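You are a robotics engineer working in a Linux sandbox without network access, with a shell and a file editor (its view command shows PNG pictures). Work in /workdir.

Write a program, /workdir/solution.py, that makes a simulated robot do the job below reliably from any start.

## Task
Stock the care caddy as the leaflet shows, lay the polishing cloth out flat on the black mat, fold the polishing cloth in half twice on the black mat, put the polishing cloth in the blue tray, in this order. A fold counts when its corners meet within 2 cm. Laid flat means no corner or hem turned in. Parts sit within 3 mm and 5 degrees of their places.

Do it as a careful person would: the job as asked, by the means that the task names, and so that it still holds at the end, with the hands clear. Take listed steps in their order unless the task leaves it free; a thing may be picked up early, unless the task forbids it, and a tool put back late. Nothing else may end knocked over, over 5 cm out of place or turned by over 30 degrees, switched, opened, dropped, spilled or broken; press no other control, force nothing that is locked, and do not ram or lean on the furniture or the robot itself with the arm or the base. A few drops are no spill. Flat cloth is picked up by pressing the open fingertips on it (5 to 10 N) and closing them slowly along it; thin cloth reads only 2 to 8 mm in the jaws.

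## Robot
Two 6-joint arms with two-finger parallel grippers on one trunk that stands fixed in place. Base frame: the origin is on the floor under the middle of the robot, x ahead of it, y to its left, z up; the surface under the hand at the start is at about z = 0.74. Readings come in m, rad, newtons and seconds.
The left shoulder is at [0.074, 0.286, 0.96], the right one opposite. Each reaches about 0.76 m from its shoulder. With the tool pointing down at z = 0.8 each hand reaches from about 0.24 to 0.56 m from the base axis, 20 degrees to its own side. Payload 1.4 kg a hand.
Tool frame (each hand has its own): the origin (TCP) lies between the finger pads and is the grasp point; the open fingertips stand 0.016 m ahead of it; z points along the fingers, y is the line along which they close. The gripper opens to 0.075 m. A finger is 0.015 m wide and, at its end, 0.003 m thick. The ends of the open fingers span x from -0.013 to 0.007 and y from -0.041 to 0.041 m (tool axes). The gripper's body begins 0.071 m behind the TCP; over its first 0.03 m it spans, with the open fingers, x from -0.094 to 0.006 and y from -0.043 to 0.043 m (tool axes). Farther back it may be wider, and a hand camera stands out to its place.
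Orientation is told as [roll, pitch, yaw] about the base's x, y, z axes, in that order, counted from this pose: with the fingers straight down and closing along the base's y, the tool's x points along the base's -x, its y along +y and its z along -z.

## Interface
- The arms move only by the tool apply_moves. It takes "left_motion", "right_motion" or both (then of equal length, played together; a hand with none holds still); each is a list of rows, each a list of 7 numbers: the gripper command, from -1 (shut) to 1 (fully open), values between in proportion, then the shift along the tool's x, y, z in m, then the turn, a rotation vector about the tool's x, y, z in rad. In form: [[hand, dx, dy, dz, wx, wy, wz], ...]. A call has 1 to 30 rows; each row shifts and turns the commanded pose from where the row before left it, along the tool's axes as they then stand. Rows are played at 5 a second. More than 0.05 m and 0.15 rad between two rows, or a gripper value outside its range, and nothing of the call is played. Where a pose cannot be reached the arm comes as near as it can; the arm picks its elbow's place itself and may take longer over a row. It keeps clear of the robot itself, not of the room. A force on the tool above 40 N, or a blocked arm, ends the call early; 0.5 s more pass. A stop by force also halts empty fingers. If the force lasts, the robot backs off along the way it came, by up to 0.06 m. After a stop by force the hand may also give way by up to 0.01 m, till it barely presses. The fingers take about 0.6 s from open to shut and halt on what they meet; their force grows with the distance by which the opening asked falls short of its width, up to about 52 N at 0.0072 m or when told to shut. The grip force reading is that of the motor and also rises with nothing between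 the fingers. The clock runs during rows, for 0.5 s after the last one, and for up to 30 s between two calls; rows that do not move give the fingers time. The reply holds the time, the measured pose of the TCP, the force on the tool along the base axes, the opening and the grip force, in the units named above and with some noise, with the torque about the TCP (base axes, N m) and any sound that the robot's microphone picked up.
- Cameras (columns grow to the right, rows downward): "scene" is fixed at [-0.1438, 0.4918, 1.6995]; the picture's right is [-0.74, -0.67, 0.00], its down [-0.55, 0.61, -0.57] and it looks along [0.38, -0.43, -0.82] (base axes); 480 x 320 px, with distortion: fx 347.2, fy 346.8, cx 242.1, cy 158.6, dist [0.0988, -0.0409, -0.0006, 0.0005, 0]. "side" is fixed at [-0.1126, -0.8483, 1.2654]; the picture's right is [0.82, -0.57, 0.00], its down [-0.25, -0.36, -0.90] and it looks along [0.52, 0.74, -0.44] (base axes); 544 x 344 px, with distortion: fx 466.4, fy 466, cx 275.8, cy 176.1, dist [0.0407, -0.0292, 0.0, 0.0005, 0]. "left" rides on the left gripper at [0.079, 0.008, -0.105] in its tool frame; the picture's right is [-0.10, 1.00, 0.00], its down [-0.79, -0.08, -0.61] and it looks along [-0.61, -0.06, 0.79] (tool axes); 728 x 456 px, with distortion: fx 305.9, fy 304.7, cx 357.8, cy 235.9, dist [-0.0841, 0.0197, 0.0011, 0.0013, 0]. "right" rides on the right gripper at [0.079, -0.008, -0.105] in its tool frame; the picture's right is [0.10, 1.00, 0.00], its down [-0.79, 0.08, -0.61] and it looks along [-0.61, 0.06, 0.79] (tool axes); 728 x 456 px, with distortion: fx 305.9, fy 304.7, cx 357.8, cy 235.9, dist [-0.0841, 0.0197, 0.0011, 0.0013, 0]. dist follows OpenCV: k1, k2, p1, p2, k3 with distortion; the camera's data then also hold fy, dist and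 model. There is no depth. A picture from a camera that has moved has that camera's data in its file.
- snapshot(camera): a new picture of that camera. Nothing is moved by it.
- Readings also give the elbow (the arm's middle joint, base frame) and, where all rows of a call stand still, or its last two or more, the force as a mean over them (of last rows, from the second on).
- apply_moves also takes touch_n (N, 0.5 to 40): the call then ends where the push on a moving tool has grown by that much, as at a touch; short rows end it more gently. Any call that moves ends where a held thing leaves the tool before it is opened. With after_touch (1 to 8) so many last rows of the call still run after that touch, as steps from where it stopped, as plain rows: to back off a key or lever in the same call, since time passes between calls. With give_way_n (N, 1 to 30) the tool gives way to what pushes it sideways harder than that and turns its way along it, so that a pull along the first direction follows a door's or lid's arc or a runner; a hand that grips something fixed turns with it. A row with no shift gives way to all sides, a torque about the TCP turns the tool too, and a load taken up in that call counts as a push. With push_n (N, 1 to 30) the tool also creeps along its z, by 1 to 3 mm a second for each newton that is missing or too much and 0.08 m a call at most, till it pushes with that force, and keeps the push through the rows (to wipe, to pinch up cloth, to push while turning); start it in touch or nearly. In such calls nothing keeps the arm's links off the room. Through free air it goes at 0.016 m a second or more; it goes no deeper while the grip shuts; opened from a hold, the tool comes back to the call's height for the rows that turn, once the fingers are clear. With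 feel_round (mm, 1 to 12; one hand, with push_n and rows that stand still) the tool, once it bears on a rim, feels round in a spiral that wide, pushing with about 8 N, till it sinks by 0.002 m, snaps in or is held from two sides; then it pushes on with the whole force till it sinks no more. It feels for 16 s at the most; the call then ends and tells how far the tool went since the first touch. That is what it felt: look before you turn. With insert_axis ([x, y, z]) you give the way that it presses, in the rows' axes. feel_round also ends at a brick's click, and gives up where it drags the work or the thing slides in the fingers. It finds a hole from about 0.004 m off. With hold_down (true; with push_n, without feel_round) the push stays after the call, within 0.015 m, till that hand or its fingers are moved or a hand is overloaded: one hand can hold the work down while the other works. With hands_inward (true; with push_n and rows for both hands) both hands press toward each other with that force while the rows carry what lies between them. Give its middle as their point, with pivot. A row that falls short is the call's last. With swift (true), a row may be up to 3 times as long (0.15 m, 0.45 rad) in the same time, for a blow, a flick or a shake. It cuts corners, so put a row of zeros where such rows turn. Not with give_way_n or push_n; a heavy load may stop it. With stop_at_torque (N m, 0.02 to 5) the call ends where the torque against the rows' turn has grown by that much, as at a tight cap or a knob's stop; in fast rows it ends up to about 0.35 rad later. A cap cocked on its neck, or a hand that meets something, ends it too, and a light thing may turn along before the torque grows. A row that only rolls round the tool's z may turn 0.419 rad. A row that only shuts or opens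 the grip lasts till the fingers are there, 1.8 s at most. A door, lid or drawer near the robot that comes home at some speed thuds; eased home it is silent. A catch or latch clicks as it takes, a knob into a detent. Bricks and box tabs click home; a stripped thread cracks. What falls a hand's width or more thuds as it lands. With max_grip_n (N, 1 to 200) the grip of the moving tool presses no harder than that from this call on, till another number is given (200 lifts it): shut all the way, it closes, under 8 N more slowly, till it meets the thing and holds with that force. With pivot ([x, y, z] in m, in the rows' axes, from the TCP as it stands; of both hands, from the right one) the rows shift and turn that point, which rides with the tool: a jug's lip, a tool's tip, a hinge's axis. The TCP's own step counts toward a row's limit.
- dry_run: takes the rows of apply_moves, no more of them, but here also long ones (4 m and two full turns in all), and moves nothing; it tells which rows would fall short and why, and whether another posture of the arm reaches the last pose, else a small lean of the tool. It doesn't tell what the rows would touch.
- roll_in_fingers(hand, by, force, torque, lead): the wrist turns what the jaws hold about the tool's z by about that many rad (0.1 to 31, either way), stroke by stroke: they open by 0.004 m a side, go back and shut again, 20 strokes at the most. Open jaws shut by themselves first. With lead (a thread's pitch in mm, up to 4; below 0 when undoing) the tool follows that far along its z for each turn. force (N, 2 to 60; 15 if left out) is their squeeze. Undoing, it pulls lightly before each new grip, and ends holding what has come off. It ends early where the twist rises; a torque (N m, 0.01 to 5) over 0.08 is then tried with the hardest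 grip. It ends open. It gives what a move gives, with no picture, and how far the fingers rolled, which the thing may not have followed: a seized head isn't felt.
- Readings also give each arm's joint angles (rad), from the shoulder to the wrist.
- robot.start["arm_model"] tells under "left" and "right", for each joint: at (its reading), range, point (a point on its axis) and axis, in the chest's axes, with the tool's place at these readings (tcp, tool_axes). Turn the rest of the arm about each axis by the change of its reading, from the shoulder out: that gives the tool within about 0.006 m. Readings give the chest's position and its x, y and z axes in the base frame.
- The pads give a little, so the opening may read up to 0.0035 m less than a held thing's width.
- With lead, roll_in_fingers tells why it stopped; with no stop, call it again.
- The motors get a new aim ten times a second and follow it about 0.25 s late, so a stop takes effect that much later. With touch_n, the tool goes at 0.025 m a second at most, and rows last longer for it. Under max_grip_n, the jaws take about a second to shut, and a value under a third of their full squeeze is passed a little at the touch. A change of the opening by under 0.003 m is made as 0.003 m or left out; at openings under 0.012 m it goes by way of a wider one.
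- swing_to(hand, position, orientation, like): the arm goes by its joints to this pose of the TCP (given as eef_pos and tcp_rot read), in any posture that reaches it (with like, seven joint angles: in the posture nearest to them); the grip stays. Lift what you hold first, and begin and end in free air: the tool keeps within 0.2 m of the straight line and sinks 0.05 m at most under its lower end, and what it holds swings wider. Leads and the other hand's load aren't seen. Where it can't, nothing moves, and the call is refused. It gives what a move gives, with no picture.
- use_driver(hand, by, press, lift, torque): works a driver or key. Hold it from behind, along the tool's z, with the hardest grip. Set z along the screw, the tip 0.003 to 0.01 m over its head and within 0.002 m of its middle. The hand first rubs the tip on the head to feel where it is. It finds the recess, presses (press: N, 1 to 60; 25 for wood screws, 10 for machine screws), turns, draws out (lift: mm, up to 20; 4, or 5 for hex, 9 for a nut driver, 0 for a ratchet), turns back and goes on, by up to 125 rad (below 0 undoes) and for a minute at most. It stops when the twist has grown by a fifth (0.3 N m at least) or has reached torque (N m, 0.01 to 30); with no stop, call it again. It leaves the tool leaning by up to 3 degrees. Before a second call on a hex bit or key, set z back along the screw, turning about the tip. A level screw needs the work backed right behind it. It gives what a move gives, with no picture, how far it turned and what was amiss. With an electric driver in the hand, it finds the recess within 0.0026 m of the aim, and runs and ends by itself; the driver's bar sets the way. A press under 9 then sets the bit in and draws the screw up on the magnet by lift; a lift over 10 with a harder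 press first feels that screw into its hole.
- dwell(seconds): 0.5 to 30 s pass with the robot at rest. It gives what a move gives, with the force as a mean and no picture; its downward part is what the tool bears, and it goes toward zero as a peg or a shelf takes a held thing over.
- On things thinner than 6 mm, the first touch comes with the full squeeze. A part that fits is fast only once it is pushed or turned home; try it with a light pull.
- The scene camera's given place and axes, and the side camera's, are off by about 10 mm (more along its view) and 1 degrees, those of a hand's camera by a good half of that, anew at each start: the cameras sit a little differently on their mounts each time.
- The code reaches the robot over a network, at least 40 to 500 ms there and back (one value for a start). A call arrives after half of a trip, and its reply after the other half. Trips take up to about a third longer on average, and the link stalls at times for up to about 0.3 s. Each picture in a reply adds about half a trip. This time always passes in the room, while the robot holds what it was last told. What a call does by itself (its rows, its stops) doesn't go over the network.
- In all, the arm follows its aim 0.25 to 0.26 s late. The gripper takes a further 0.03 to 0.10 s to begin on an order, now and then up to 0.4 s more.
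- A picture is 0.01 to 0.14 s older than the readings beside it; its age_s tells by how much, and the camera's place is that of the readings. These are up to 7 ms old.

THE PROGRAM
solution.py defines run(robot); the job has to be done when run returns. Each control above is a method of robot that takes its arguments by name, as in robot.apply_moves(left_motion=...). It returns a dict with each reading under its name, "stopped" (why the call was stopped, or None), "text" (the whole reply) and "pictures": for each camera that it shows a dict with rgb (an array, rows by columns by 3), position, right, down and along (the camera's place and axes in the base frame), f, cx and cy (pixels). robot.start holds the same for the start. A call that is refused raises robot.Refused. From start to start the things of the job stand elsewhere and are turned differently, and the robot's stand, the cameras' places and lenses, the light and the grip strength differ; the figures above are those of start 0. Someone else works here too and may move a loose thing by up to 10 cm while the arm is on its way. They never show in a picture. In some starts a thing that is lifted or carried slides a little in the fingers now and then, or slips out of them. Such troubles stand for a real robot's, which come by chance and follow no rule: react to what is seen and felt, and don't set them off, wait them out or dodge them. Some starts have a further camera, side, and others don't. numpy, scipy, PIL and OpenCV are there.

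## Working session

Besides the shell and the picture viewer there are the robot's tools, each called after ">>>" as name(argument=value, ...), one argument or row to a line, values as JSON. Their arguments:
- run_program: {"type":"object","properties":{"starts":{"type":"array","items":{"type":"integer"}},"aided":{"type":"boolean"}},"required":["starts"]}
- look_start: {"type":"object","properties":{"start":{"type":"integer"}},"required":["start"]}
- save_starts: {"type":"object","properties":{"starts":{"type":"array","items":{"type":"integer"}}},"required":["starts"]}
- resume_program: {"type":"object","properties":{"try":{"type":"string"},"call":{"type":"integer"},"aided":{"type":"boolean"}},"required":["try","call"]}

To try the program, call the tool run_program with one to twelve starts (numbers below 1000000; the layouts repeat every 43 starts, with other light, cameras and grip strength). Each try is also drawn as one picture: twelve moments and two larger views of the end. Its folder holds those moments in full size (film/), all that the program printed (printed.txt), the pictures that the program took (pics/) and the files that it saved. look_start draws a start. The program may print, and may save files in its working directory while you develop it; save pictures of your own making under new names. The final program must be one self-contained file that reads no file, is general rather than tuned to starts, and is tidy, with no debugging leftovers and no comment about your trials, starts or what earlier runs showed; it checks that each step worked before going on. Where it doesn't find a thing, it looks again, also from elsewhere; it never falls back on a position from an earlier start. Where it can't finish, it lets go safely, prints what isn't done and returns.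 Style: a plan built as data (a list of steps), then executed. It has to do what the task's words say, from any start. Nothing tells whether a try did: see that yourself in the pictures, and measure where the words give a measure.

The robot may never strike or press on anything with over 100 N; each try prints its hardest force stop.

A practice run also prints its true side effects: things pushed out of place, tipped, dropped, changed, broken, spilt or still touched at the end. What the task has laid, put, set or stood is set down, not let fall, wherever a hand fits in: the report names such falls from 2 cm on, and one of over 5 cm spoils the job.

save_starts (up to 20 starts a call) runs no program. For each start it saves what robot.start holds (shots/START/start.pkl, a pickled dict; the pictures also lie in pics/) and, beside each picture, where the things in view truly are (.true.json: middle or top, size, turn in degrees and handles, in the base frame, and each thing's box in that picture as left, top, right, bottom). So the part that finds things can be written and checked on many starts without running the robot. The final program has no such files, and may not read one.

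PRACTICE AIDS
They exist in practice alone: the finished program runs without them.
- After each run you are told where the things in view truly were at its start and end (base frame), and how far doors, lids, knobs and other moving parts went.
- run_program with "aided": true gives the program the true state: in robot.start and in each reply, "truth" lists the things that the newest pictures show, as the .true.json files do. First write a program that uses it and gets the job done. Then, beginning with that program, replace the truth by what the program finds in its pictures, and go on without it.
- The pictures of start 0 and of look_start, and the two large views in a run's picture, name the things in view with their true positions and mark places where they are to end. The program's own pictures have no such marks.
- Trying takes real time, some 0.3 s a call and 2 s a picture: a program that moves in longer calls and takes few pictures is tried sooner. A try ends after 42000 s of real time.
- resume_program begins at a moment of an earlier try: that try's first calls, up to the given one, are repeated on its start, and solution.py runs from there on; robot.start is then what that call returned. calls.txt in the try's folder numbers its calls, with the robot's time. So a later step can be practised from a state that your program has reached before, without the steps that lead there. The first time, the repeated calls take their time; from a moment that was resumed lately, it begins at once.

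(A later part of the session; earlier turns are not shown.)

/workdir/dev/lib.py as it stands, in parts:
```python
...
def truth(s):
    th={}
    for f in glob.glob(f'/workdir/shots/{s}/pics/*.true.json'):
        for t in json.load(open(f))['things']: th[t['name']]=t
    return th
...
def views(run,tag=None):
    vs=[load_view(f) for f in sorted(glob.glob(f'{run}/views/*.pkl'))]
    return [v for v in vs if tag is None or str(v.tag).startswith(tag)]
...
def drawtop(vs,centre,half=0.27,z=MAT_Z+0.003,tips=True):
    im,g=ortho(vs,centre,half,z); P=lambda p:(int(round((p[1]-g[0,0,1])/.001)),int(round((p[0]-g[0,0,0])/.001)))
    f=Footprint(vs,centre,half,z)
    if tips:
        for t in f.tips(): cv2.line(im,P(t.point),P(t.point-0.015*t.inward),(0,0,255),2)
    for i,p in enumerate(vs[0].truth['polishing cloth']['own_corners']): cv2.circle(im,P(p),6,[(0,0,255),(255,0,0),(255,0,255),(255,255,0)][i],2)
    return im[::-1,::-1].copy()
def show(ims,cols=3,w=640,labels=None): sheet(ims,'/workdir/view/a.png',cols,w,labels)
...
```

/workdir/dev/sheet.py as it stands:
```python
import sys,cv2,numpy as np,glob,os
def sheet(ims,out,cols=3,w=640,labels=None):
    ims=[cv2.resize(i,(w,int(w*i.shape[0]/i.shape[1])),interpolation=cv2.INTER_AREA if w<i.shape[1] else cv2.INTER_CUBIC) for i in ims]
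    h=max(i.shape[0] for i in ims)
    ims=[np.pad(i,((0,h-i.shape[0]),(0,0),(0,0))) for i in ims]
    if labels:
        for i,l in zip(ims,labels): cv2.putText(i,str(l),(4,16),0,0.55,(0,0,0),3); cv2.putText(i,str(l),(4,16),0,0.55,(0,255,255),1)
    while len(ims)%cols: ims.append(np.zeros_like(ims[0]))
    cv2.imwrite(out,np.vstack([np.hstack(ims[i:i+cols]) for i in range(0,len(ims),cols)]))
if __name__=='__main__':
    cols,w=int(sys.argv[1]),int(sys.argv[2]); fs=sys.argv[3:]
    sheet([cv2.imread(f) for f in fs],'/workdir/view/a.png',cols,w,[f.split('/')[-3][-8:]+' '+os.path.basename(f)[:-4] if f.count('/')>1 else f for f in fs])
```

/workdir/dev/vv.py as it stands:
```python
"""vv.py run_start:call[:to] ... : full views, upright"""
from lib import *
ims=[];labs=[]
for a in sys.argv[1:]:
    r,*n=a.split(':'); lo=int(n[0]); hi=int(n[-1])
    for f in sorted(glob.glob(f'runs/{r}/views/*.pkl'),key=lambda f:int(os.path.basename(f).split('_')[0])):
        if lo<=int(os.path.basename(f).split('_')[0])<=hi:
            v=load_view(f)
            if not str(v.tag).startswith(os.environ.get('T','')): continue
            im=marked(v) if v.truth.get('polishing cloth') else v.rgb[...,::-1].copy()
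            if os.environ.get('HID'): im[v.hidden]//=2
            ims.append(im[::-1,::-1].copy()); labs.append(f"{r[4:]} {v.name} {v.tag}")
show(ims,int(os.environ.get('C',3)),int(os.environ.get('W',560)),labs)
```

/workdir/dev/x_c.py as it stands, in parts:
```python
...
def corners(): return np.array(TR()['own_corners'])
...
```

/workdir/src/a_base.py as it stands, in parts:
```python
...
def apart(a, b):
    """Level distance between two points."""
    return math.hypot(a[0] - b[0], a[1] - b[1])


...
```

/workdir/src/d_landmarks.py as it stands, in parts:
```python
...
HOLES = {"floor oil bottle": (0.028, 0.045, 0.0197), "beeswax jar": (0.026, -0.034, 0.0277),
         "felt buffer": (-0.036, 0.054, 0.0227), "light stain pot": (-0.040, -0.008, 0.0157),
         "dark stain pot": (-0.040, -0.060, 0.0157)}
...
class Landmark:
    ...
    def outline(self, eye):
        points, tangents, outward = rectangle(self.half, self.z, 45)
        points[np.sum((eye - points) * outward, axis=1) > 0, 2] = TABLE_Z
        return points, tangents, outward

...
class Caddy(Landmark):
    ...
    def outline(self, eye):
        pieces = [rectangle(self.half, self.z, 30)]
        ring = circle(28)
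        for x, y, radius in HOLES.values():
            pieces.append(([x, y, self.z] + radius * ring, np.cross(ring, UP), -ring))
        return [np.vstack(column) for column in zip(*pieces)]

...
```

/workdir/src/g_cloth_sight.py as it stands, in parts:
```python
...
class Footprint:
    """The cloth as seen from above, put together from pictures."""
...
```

View /workdir/view/a.png

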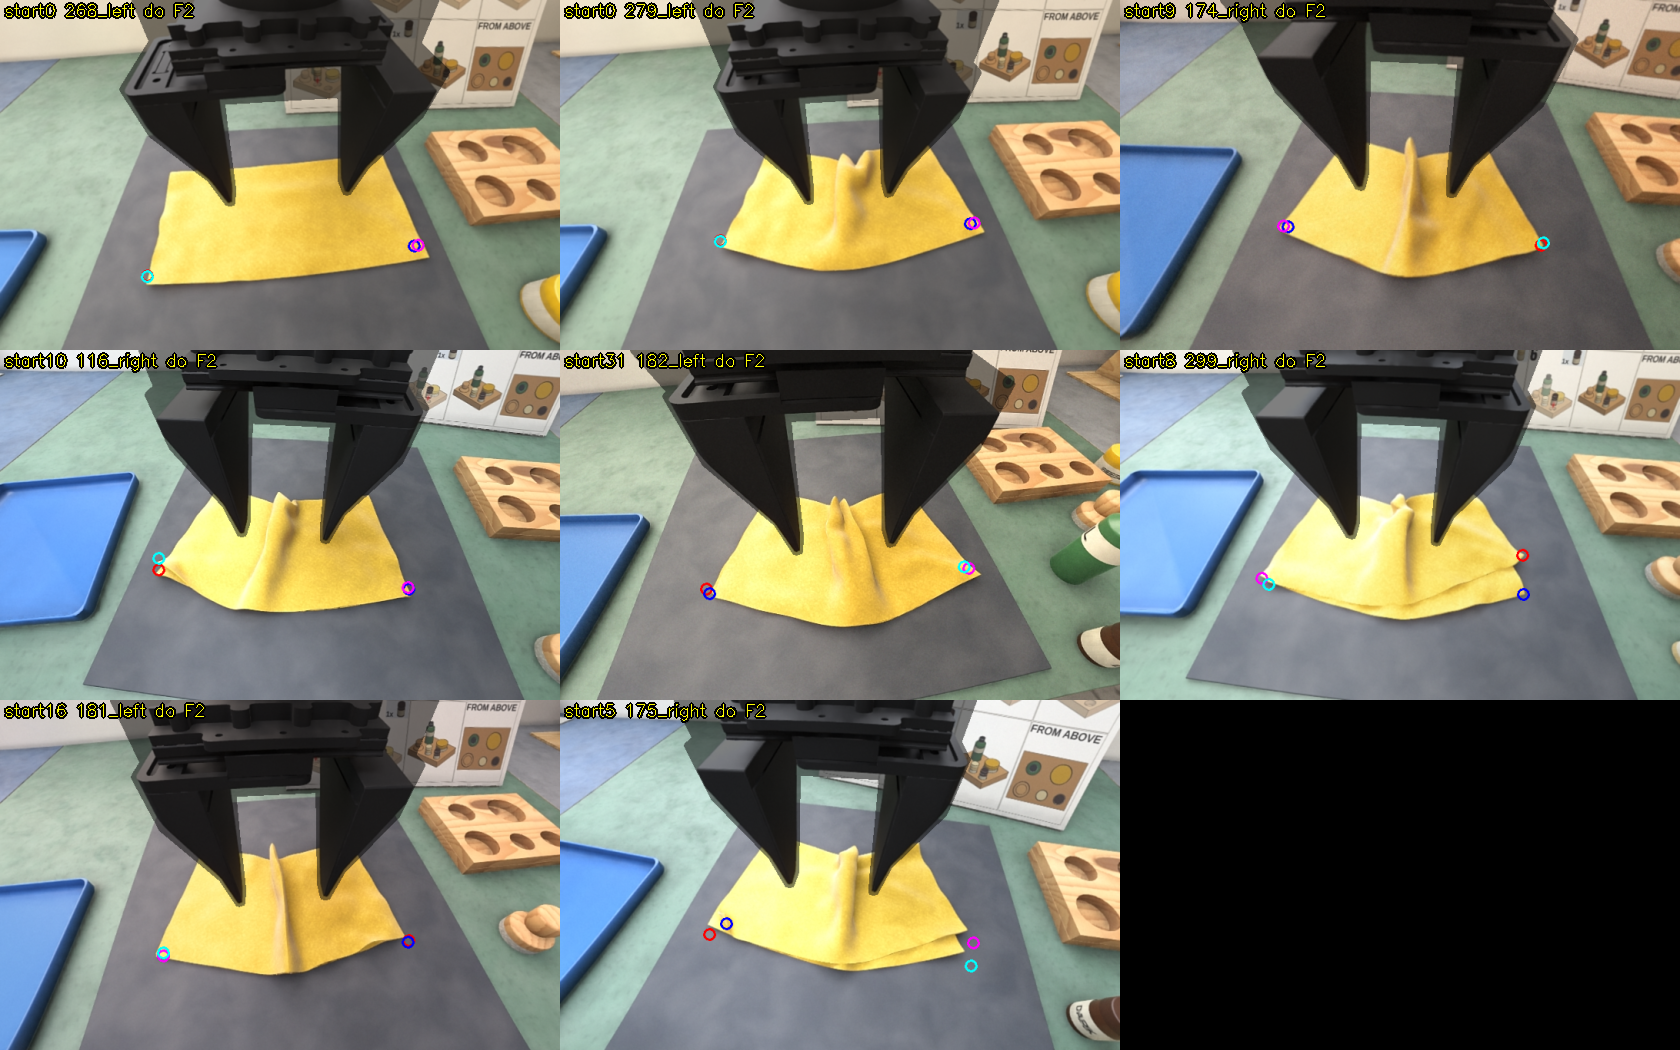

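```bash
cd /workdir && grep -h "note" runs/055_start{11,13}/log.txt | cut -c1-250 | tail -12; ./py dev/vv.py 055_start11:291:306 055_start13:169:184; sed -n '295,303p' runs/055_start11/calls.txt | cut -c1-300
```

```text
[289 t378.4 r1529]    note apply_moves {} {'stops so far': 1}
[293 t382.5 r1536]    note apply_moves {} {'stops so far': 1}
[296 t384.9 r1542]    note apply_moves {} {'stops so far': 1}
[297 t385.7 r1545]    note apply_moves {} {'stops so far': 1}
[298 t386.9 r1551]    note apply_moves {} {'stops so far': 1}
[299 t388.0 r1556]    note apply_moves {} {'stops so far': 1}
[300 t390.6 r1572]    note apply_moves {} {'stops so far': 1}
[301 t391.7 r1579]    note apply_moves {} {'stops so far': 1}
[302 t394.1 r1586]    note apply_moves {} {'stops so far': 1}
[303 t395.1 r1587]    note apply_moves {} {'stops so far': 1}
[304 t398.0 r1592]    note apply_moves {} {'stops so far': 1}
[68 t112.8 r452]    note apply_moves {} {'stopped': 'stopped in row 8 (left hand): the held thing left the tool; the commanded pose is now the measured one', 'stopped in row 8 (left hand)': 'the held thing left the tool; the commanded pose is now the
295 382.9 s snapshot
296 384.9 s apply_moves
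297 385.7 s apply_moves
298 386.9 s apply_moves
299 388.0 s apply_moves
300 390.6 s apply_moves
301 391.7 s apply_moves
302 394.1 s apply_moves
303 395.1 s apply_moves
```

View /workdir/view/a.png

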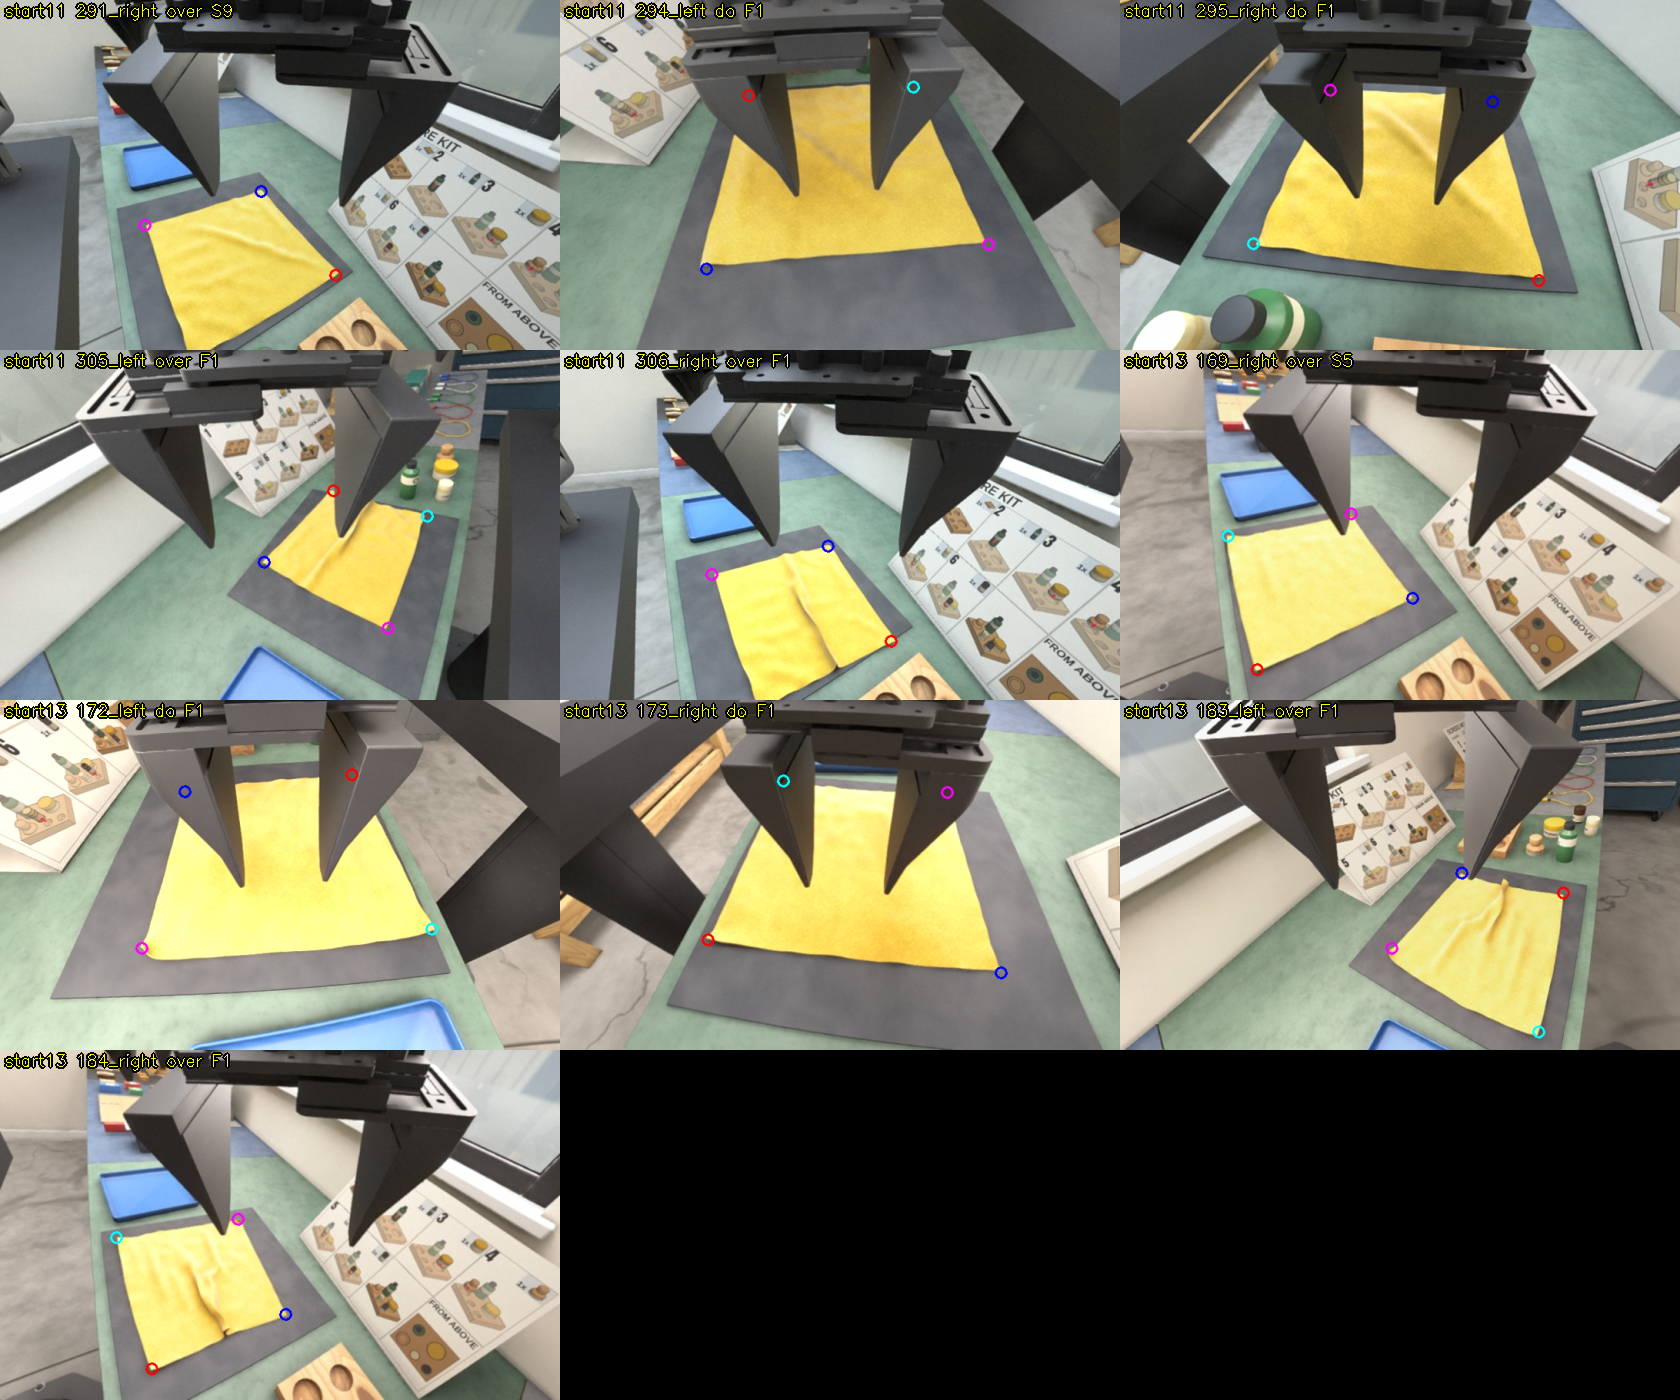

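```bash
cd /workdir && cat > dev/seq.py <<'E'
"""seq.py RUN starts : overview after each action"""
from lib import *
run=sys.argv[1]; ims=[];labs=[]; N=int(os.environ.get('N',8)); A=int(os.environ.get('A',0))
for s in sys.argv[2:]:
    vs=sorted(views(f'runs/{run}_start{s}','over'),key=lambda v:int(v.name.split('_')[0])); row=[]
    for t,g in itertools.groupby(vs,key=lambda v:v.tag):
        g=list(g); c=g[-1].truth['polishing cloth']
        if t=='over S' and not os.environ.get('HEAP'): continue
        mid=c['centre'] if apart(c['centre'],g[0].mat)>0.15 else g[0].mat
        im=drawtop(g[:2] if mid is g[0].mat else g[::-1],mid,float(os.environ.get('H',0.24)),tips=not os.environ.get('NT'))
        row.append((im,f'{s}:{g[0].name[:3]} {t[5:]} {c["lies_open"]}'))
    row=row[A:A+N]; row+=[(np.zeros_like(im),'')]*(N-len(row))
    ims+=[r[0] for r in row]; labs+=[r[1] for r in row]
show(ims,int(os.environ.get('C',N)),int(os.environ.get('W',250)),labs)
E
grep -v "stops so far': [0-9]*}" runs/055_start1/log.txt | sed -n '1,200p' | grep "note\|no plan" | cut -c1-220 | head -40;  N=10 C=5 W=340 ./py dev/seq.py 055 1
```

```text
[84 t145.3 r778]   no plan hang 0.57
[110 t192.3 r1032]    note apply_moves {} {'right hand out of reach, approached as far as the arm can': 'row 1 (row 1: the arm would meet the other arm; short by 0.009 m and 0.017 rad)'}
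[111 t193.3 r1033]    note apply_moves {} {'left hand out of reach, approached as far as the arm can': 'row 1 (row 1: the arm would meet the other arm; short by 0.006 m and 0.0 rad)'}
[112 t194.2 r1034]    note apply_moves {} {'right hand out of reach, approached as far as the arm can': 'row 1 (row 1: the arm would meet the other arm; short by 0.019 m and 0.0 rad)'}
[115 t198.7 r1041]    note apply_moves {} {'left hand out of reach, approached as far as the arm can': 'row 1 (row 1: the arm would meet the other arm; short by 0.03 m and 0.035 rad)'}
[116 t200.1 r1043]    note apply_moves {} {'left hand out of reach, approached as far as the arm can': 'row 1 (row 1: the arm would meet the other arm; short by 0.02 m and 0.017 rad)'}
[119 t201.6 r1047]    note apply_moves {} {'stopped': 'stopped in row 1 (left hand): the arm was blocked (arm near the other arm); the commanded pose is now the measured one', 'right hand out of reach, approached as far 
[122 t211.2 r1104]    note apply_moves {} {'stopped': 'stopped in row 5 (left hand): the held thing left the tool; the commanded pose is now the measured one', 'stops so far': 1, 'stopped in row 5 (left hand)': 'the held
[161 t270.6 r1437]   no plan hang 0.64
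[186 t307.7 r1621]   no plan hang 0.66
[212 t340.4 r1780]   no plan hang 0.56
```

View /workdir/view/a.png

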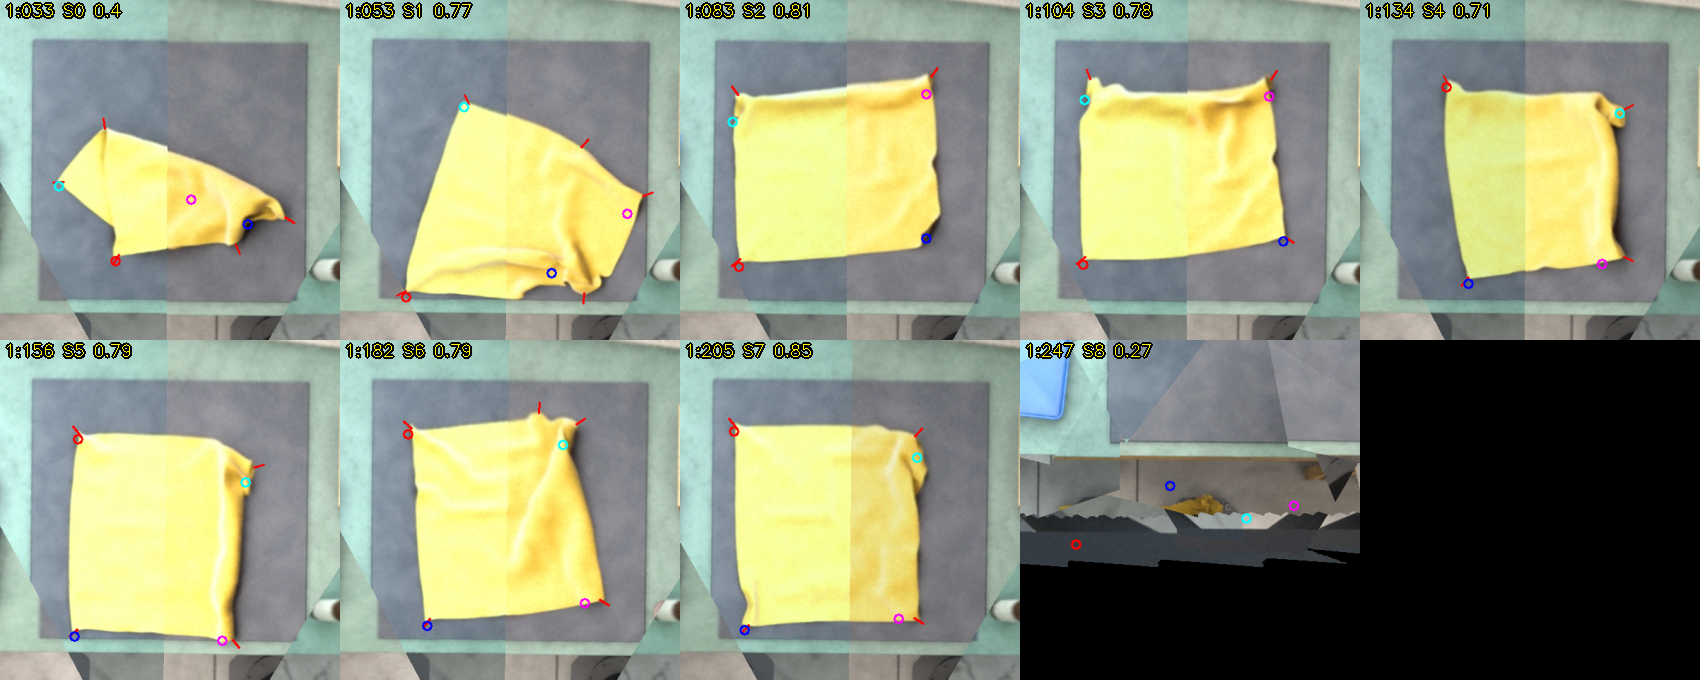

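```bash
cd /workdir && awk -F'[][ ]' '$2>=206' runs/055_start1/log.txt | cut -c1-260 | grep -v "{'stops so far': [0-9]*}"; sed -n '213,240p' runs/055_start1/calls.txt | tr '\n' ';'; ls runs/055_start1/film; T=do ./py dev/vv.py 055_start1:213:246
```

```text
[206 t340.4 r1771] STATE S7 open 0.85 area 0.0693 
[212 t340.4 r1780]   no plan hang 0.56
[213 t340.4 r1783]   act hang 0.52 ['-', '0', 0.24]
[239 t384.7 r1979]    note apply_moves {} {'left hand out of reach, approached as far as the arm can': 'row 1 (row 1: joint 4 at its end (1 is at the shoulder); short by 0.009 m and 0.052 rad)', 'stops so far': 1}
[240 t387.4 r1992]    note apply_moves {} {'left hand out of reach, approached as far as the arm can': "row 10 (row 10: the arm would meet the robot's body; short by 0.011 m and 0.0 rad)", 'stops so far': 1}
[241 t388.9 r1999]    note apply_moves {} {'left hand out of reach, approached as far as the arm can': "row 1 (row 1: the arm would meet the robot's body; short by 0.005 m and 0.017 rad)", 'stops so far': 1}
[242 t390.3 r2004]    note apply_moves {} {'left hand out of reach, approached as far as the arm can': "row 1 (row 1: the arm would meet the robot's body; short by 0.004 m and 0.0 rad)", 'right hand out of reach, approached as far as the arm can': "row 1 (row 
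[269 t433.3 r2192] ERROR File "solution.py", line 2560, in run | File "solution.py", line 2550, in cloth_job | File "solution.py", line 2542, in attempt | File "solution.py", line 1401, in find
213 344.9 s dry_run;214 348.9 s apply_moves;215 349.1 s snapshot;216 349.4 s snapshot;217 351.2 s apply_moves;218 352.1 s apply_moves;219 353.0 s apply_moves;220 353.9 s apply_moves;221 355.2 s apply_moves;222 356.2 s apply_moves;223 363.9 s apply_moves;224 365.4 s apply_moves;225 366.7 s apply_moves;226 366.9 s snapshot;227 368.5 s apply_moves;228 369.4 s apply_moves;229 370.7 s apply_moves;230 371.8 s apply_moves;231 374.7 s apply_moves;232 375.8 s apply_moves;233 379.5 s apply_moves;234 380.3 s apply_moves;235 381.3 s apply_moves;236 382.1 s apply_moves;237 383.5 s apply_moves;238 383.7 s dry_run;239 384.7 s apply_moves;240 387.4 s apply_moves;00_0s.png
01_25s.png
02_46s.png
03_74s.png
04_97s.png
05_123s.png
06_156s.png
07_191s.png
08_240s.png
09_301s.png
10_353s.png
11_434s.png
```

View /workdir/runs/055_start1/film.png

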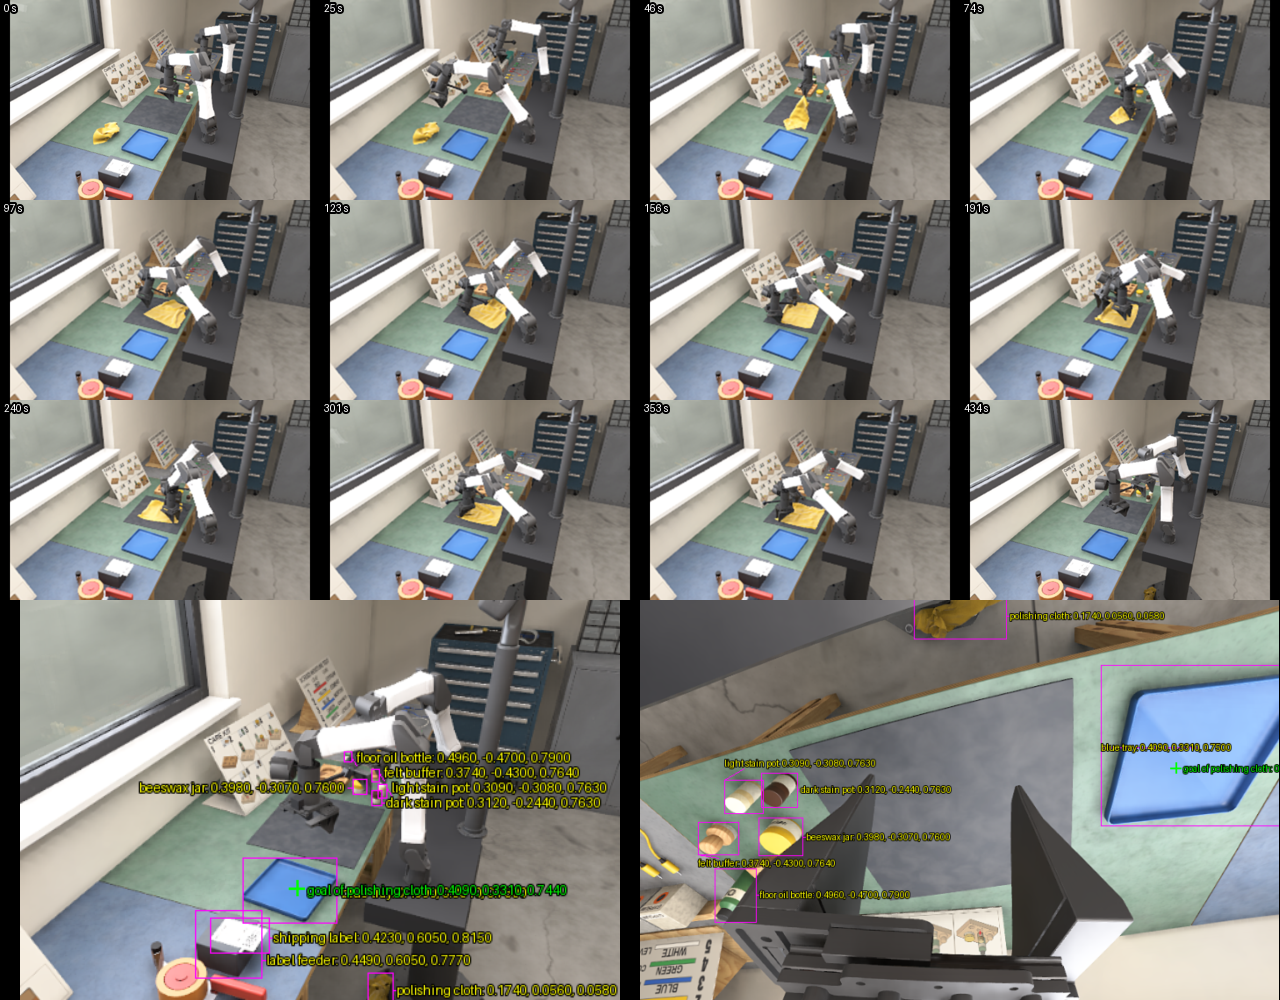

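```bash
cd /workdir && cat > dev/ov.py <<'E'
"""ov.py run_start:TAG ... : top views of chosen overviews"""
from lib import *
ims=[];labs=[]
for a in sys.argv[1:]:
    r,*tags=a.split(':'); vs=sorted(views(f'runs/{r}','over'),key=lambda v:int(v.name.split('_')[0]))
    for t in tags:
        g=[v for v in vs if v.tag=='over '+t]
        if not g: continue
        c=g[-1].truth['polishing cloth']; H=float(os.environ.get('H',0.19))
        ims.append(drawtop(g,c['centre'],H,tips=False)); labs.append(f"{r[9:]} {t} {c['lies_open']} z{[round(1000*p[2]-744) for p in c['own_corners']]}".replace(', ',','))
show(ims,int(os.environ.get('C',5)),int(os.environ.get('W',340)),labs)
E
./py dev/ov.py 055_start5:S2:S3:S4:F1:F2 055_start8:S3:S4:S6:S9:F1 055_start0:S3:S4:S6:S7:S8 055_start11:S2:S4:S5:S8:S9
```

```text
(no output)
```

View /workdir/view/a.png

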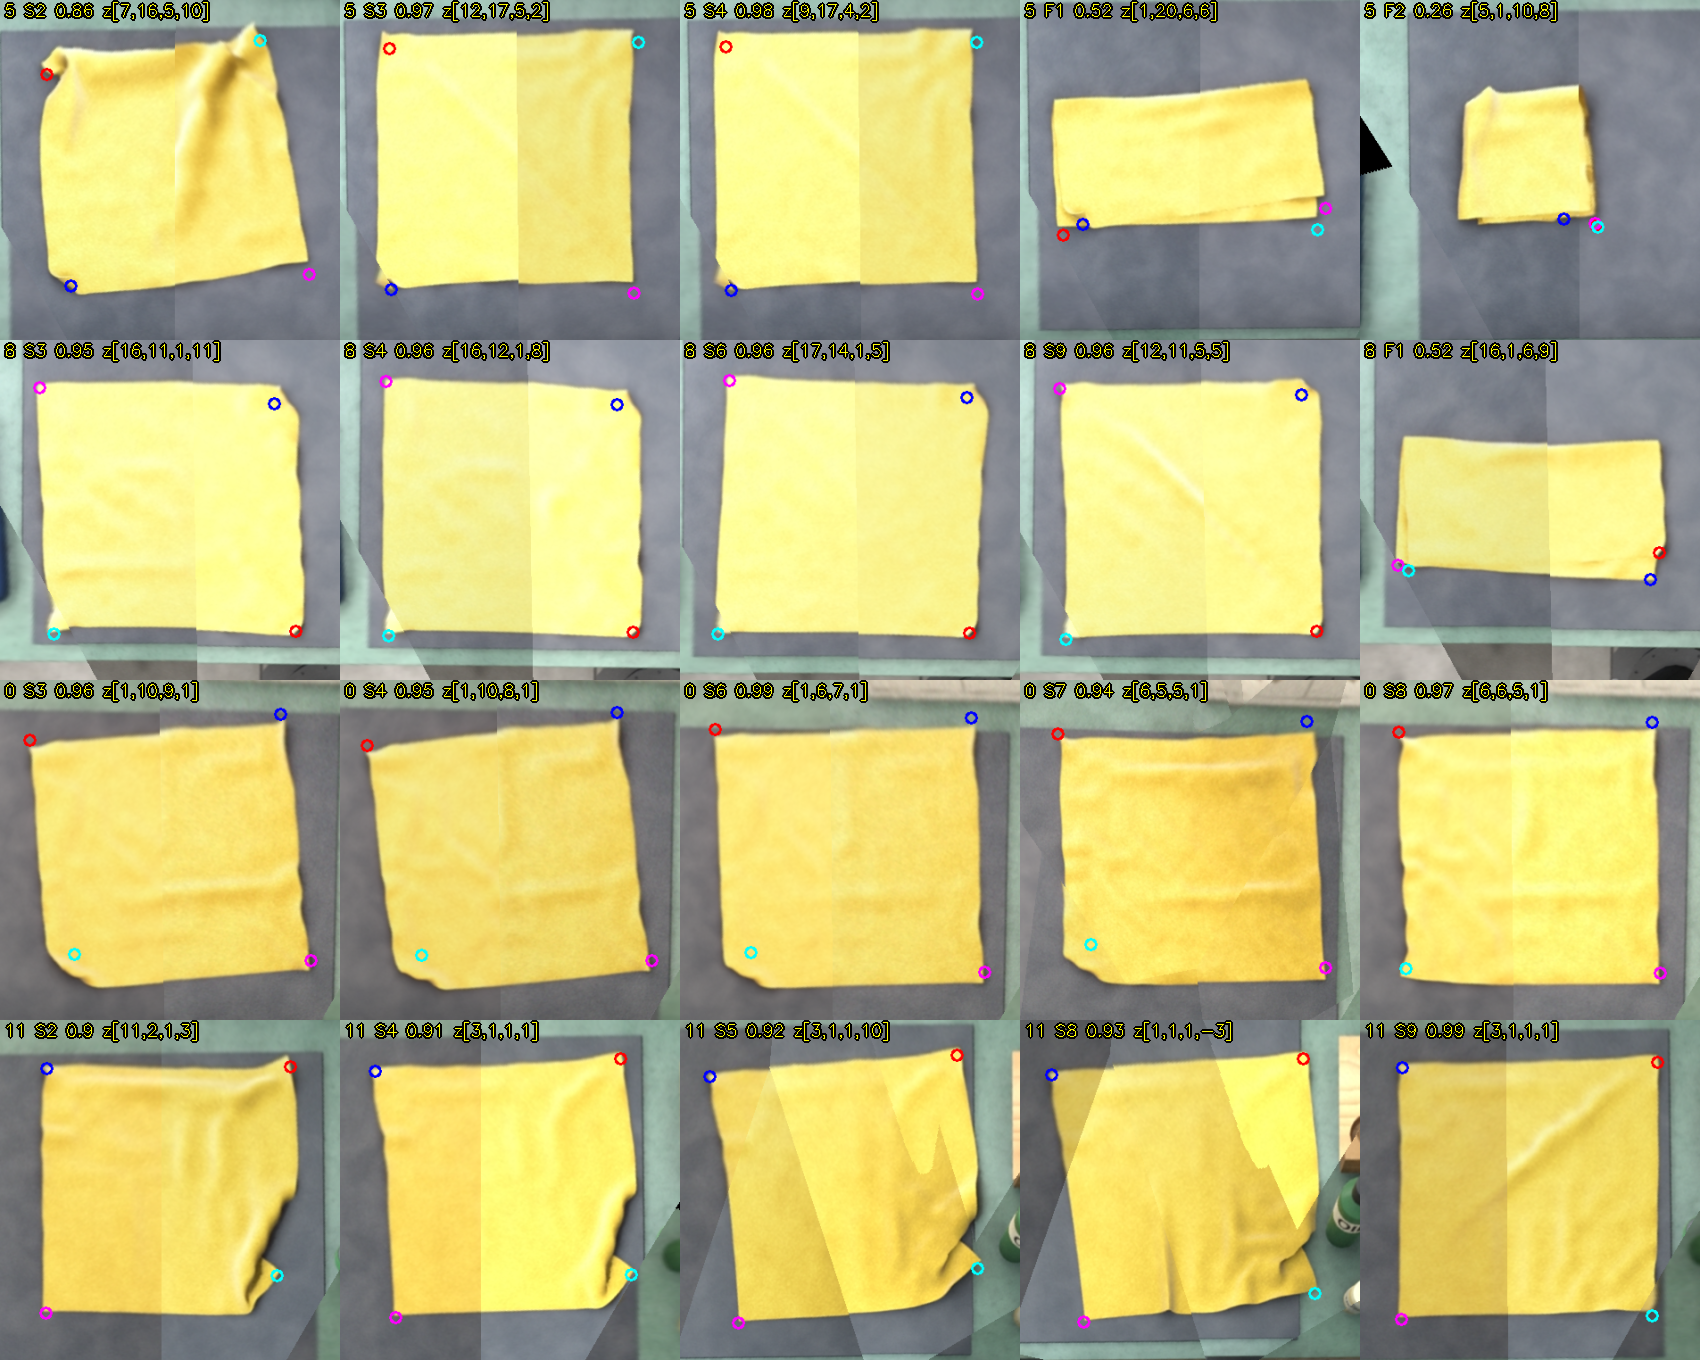

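```bash
cd /workdir && HID=1 T=over ./py dev/vv.py 055_start2:120:132 055_start23:120:129; for s in 0 2 23 5 9 11 16 1 8 10 13 31; do echo $s $(grep -c "left the tool'" runs/055_start$s/log.txt) $(grep -o "'stopped': '[^;]*" runs/055_start$s/log.txt | cut -c13-90 | tr '\n' '|'); done
```

```text
0 0
2 0
23 0
5 0 stopped in row 1 (left hand): the force on the tool passed its limit at 40 N (|
9 0
11 0 stopped in row 1 (left hand): the arm was blocked (arm near the other arm)|
16 0 stopped in row 7 (left hand): the held thing left the tool|
1 0 stopped in row 1 (left hand): the arm was blocked (arm near the other arm)|stopped in row 5 (left hand): the held thing left the tool|
8 0
10 0
13 0 stopped in row 8 (left hand): the held thing left the tool|
31 0
```

View /workdir/view/a.png

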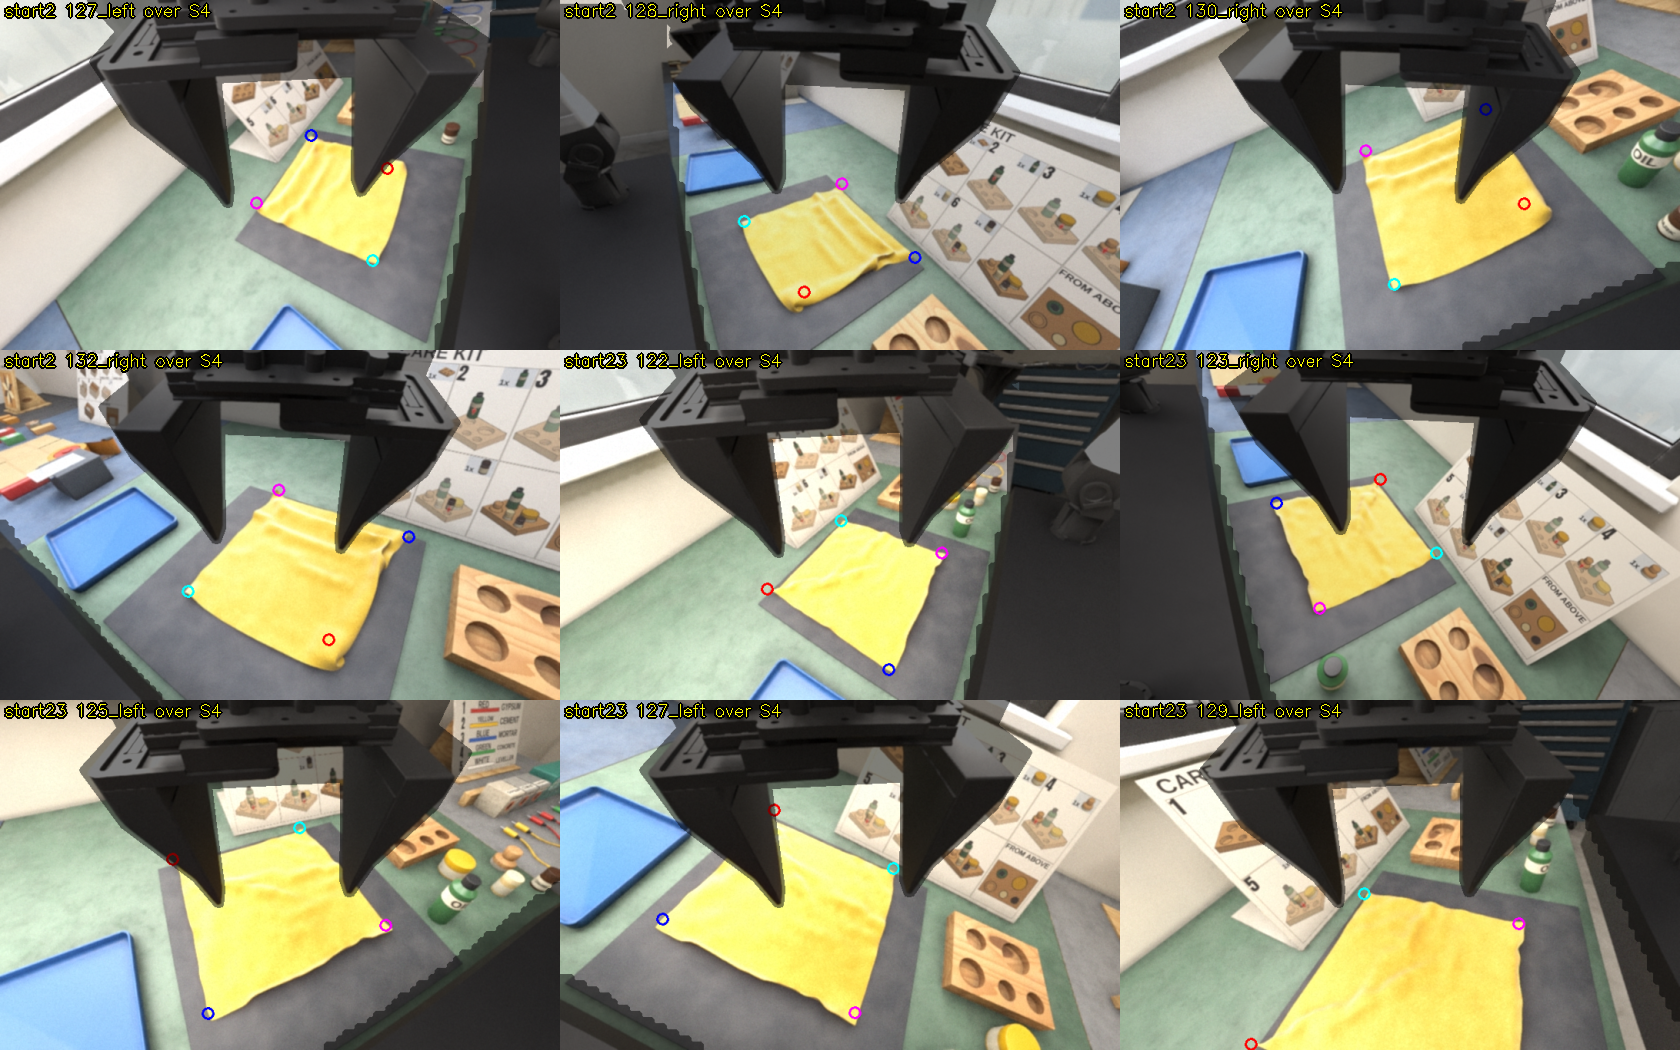

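```bash
cd /workdir && cat > dev/t_free.py <<'E'
from lib import *
for r,lo in (('055_start2',127),('055_start23',122)):
    vs=[v for v in views('runs/'+r) if lo<=int(v.name[:3])<=lo+1]
    ck=sorted(glob.glob(f'runs/{r}/ck/[0-9]*.pkl'))[0]; d=pickle.load(open(ck,'rb')); th={}
    for n,(k,x) in d['things'].items(): t=globals()[k].__new__(globals()[k]); t.__dict__.update(x); th[n]=t
    print(th['leaflet'].corners().round(3).tolist(), d['truth'].get('leaflet'))
    things=[t for n,t in th.items() if n in HOLES or n in ('caddy','leaflet')]
    for tt in (things,[]):
        f=Footprint(vs,vs[0].mat,0.28,0.747,tt); print(r,f.area,(~f.free).sum(),f.outline[~f.free][::10].round(3).tolist())
E
./py dev/t_free.py; grep -n "def match_leaflet" -A28 src/d_landmarks.py; grep -n "force on the tool" -B3 runs/055_start5/log.txt | cut -c1-300
```

```text
[[0.564, -0.347, 0.732], [0.659, -0.347, 1.017], [0.564, 0.113, 0.732], [0.659, 0.113, 1.017], [0.659, -0.347, 0.701], [0.754, -0.347, 0.985], [0.659, 0.113, 0.701], [0.754, 0.113, 0.985]] {'name': 'leaflet', 'centre': [0.664, -0.119, 0.873], 'size': [0.42, 0.193, 0.265], 'yaw': -91.0, 'tilt': 0, 'foot_top_z': [0.74, 1.005]}
055_start2 0.06818199999999999 36 [[0.534, -0.019, 0.747], [0.537, -0.01, 0.747], [0.536, 0.008, 0.747], [0.535, 0.017, 0.747]]
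055_start2 0.06818099999999999 0 []
[[0.53, -0.534, 0.732], [0.624, -0.541, 1.017], [0.562, -0.075, 0.732], [0.656, -0.082, 1.017], [0.625, -0.541, 0.701], [0.719, -0.548, 0.985], [0.657, -0.082, 0.701], [0.751, -0.089, 0.985]] {'name': 'leaflet', 'centre': [0.657, -0.304, 0.873], 'size': [0.42, 0.193, 0.265], 'yaw': -93.0, 'tilt': 0, 'foot_top_z': [0.74, 1.005]}
055_start23 0.076088 25 [[0.523, -0.241, 0.747], [0.525, -0.232, 0.747], [0.525, -0.222, 0.747]]
055_start23 0.076106 0 []
134:def match_leaflet(views, mat):
135-    """Score (up to 1) and place of the foot of the leaflet: a long line behind the mat at which the green table ends."""
136-    step, best = 0.003, (0.0, None)
137-    for turn in np.radians(np.arange(-24, 25, 2)):
138-        grid = level_grid([mat.place[0] + 0.26, mat.place[1] - 0.15, turn], (0.13, 0.45), step, TABLE_Z)
139-        total = count = 0.0
140-        for view in views:
141-            pixels = view.project(grid)
142-            green, seen = sample(view.cached(greenness), pixels), sample((~view.hidden).astype(np.float32), pixels) > 0.99
143-            both = np.roll(seen, 3, 0) & np.roll(seen, -3, 0)
144-            total, count = total + both * np.clip((np.roll(green, 3, 0) - np.roll(green, -3, 0)) / 0.1, -1, 1), count + both
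145-        score = ndimage.uniform_filter(total / (count + 0.1), (5, round(LEAFLET_WIDTH / step)), mode="constant")[6:-6]
146-        at = np.unravel_index(np.argmax(score), score.shape)
147-        if score[at] > best[0]:
148-            best = (float(score[at]), np.r_[grid[6:-6][at][:2], turn])
149-    return best
150-
151-
152-def guesses(*spans):
153-    """All sixes on a grid, given (index, reach, step) for each unknown that varies."""
154-    values = np.meshgrid(*[np.arange(-round(reach / step), round(reach / step) + 1) * step for _, reach, step in spans])
155-    return sum(np.outer(value, np.eye(6)[index]) for value, (index, _, _) in zip(values, spans))
156-
157-
158-def match_outline(view, shape, seen_from, reaches, spread, hidden=False, starts=None):
159-    """Fits six small unknowns, from which seen_from gives the shape's pose in the camera's axes, to the picture's edges.
160-
161-    Returns them, what the picture tells about them (an information matrix) and the share of points that fit."""
162-    free = (~(view.hidden | hidden)).astype(np.float32)
5-[40 t77.6 r254]   act drape 0.09 ['-']
6-[57 t120.8 r442] STATE S1 open 0.42 area 0.0328 
7-[58 t120.8 r446]   act hang 0.44 ['3', '0', 0.24]
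8:[63 t132.5 r466]    note apply_moves {} {'stopped': 'stopped in row 1 (left hand): the force on the tool passed its limit at 40 N (the readings are from after the stop); the commanded pose is now the measured one', 'stops so far': '1, the hardest at 40 N', 'stopped in row 1 (left hand)': 'the forc
```

```bash
cd /workdir && sed -n '56,68p' runs/055_start5/calls.txt | tr '\n' ';'; sed -n '8,12p' runs/055_start5/log.txt | cut -c1-500; ./py dev/vv.py 055_start5:56:62 055_start11:201:222; grep -v "{'stops so far': [0-9]*}" runs/055_start11/log.txt | awk -F'[][ ]' '$2>=197 && $2<=227' | cut -c1-260
```

```text
56 121.3 s snapshot;57 122.1 s snapshot;58 124.0 s dry_run;59 127.6 s apply_moves;60 128.0 s snapshot;61 128.8 s snapshot;62 131.1 s apply_moves;63 132.5 s apply_moves;64 134.0 s apply_moves;65 135.4 s apply_moves;66 147.8 s apply_moves;67 149.3 s apply_moves;68 153.6 s apply_moves;[63 t132.5 r466]    note apply_moves {} {'stopped': 'stopped in row 1 (left hand): the force on the tool passed its limit at 40 N (the readings are from after the stop); the commanded pose is now the measured one', 'stops so far': '1, the hardest at 40 N', 'stopped in row 1 (left hand)': 'the force on the tool passed its limit at 40 N (the readings are from after the 
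[64 t134.0 r474]    note apply_moves {} {'stops so far': '1, the hardest at 40 N'}
[65 t135.4 r481]    note apply_moves {} {'stops so far': '1, the hardest at 40 N'}
[66 t147.8 r545]    note apply_moves {} {'stops so far': '1, the hardest at 40 N'}
[67 t149.3 r556]    note apply_moves {} {'stops so far': '1, the hardest at 40 N'}
[197 t263.3 r1177] STATE S6 open 0.94 area 0.0782 sides [279,287,281,269] miss [21,4,-1,0] fill 0.932 yaw 5 off [-12,-38] true [13,8,1,-4] z [-3,2,1,1]
[201 t263.3 r1184]   act hang 0.72 ['1', '2', 0.24]
[207 t278.9 r1202]    note apply_moves {} {'right hand out of reach, approached as far as the arm can': 'row 1 (row 1: the arm would meet the other arm; short by 0.016 m and 0.017 rad)'}
[208 t279.8 r1203]    note apply_moves {} {'left hand out of reach, approached as far as the arm can': 'row 1 (row 1: the arm would meet the other arm; short by 0.008 m and 0.0 rad)'}
[209 t280.6 r1204]    note apply_moves {} {'right hand out of reach, approached as far as the arm can': 'row 1 (row 1: the arm would meet the other arm; short by 0.015 m and 0.0 rad)'}
[212 t284.5 r1209]    note apply_moves {} {'stopped': 'stopped in row 1 (left hand): the arm was blocked (arm near the other arm); the commanded pose is now the measured one', 'left hand out of reach, approached as far as the arm can': 'row 1 (row 1: the arm w
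[213 t285.6 r1210]    note apply_moves {} {'left hand out of reach, approached as far as the arm can': 'row 2 (row 2: the arm would meet the other arm; short by 0.019 m and 0.0 rad)', 'stops so far': 1}
[216 t286.9 r1214]    note apply_moves {} {'left hand out of reach, approached as far as the arm can': 'row 1 (row 1: the arm would meet the other arm; short by 0.008 m and 0.0 rad)', 'right hand out of reach, approached as far as the arm can': 'row 1 (row 1: 
[217 t287.8 r1215]    note apply_moves {} {'right hand out of reach, approached as far as the arm can': 'row 1 (row 1: the arm would meet the other arm; short by 0.013 m and 0.0 rad)', 'the left forearm leant on something, up to 4 N': '', 'stops so far': 1}
[220 t291.7 r1221]    note apply_moves {} {'left hand out of reach, approached as far as the arm can': 'row 1 (row 1: the arm would meet the other arm; short by 0.019 m and 0.017 rad)', 'stops so far': 1}
[221 t293.1 r1222]    note apply_moves {} {'left hand out of reach, approached as far as the arm can': 'row 1 (row 1: the arm would meet the other arm; short by 0.019 m and 0.017 rad)', 'stops so far': 1}
[221 t293.1 r1222] HINDERED S7 the cloth did not come up in the fingers
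[227 t303.7 r1239] STATE S7 open 0.94 area 0.0781 sides [279,287,281,269] miss [20,4,-1,1] fill 0.935 yaw 5 off [-12,-38] true [13,8,1,-4] z [-3,2,1,1]
[227 t303.7 r1239]   act untuck (np.int64(0),)
```

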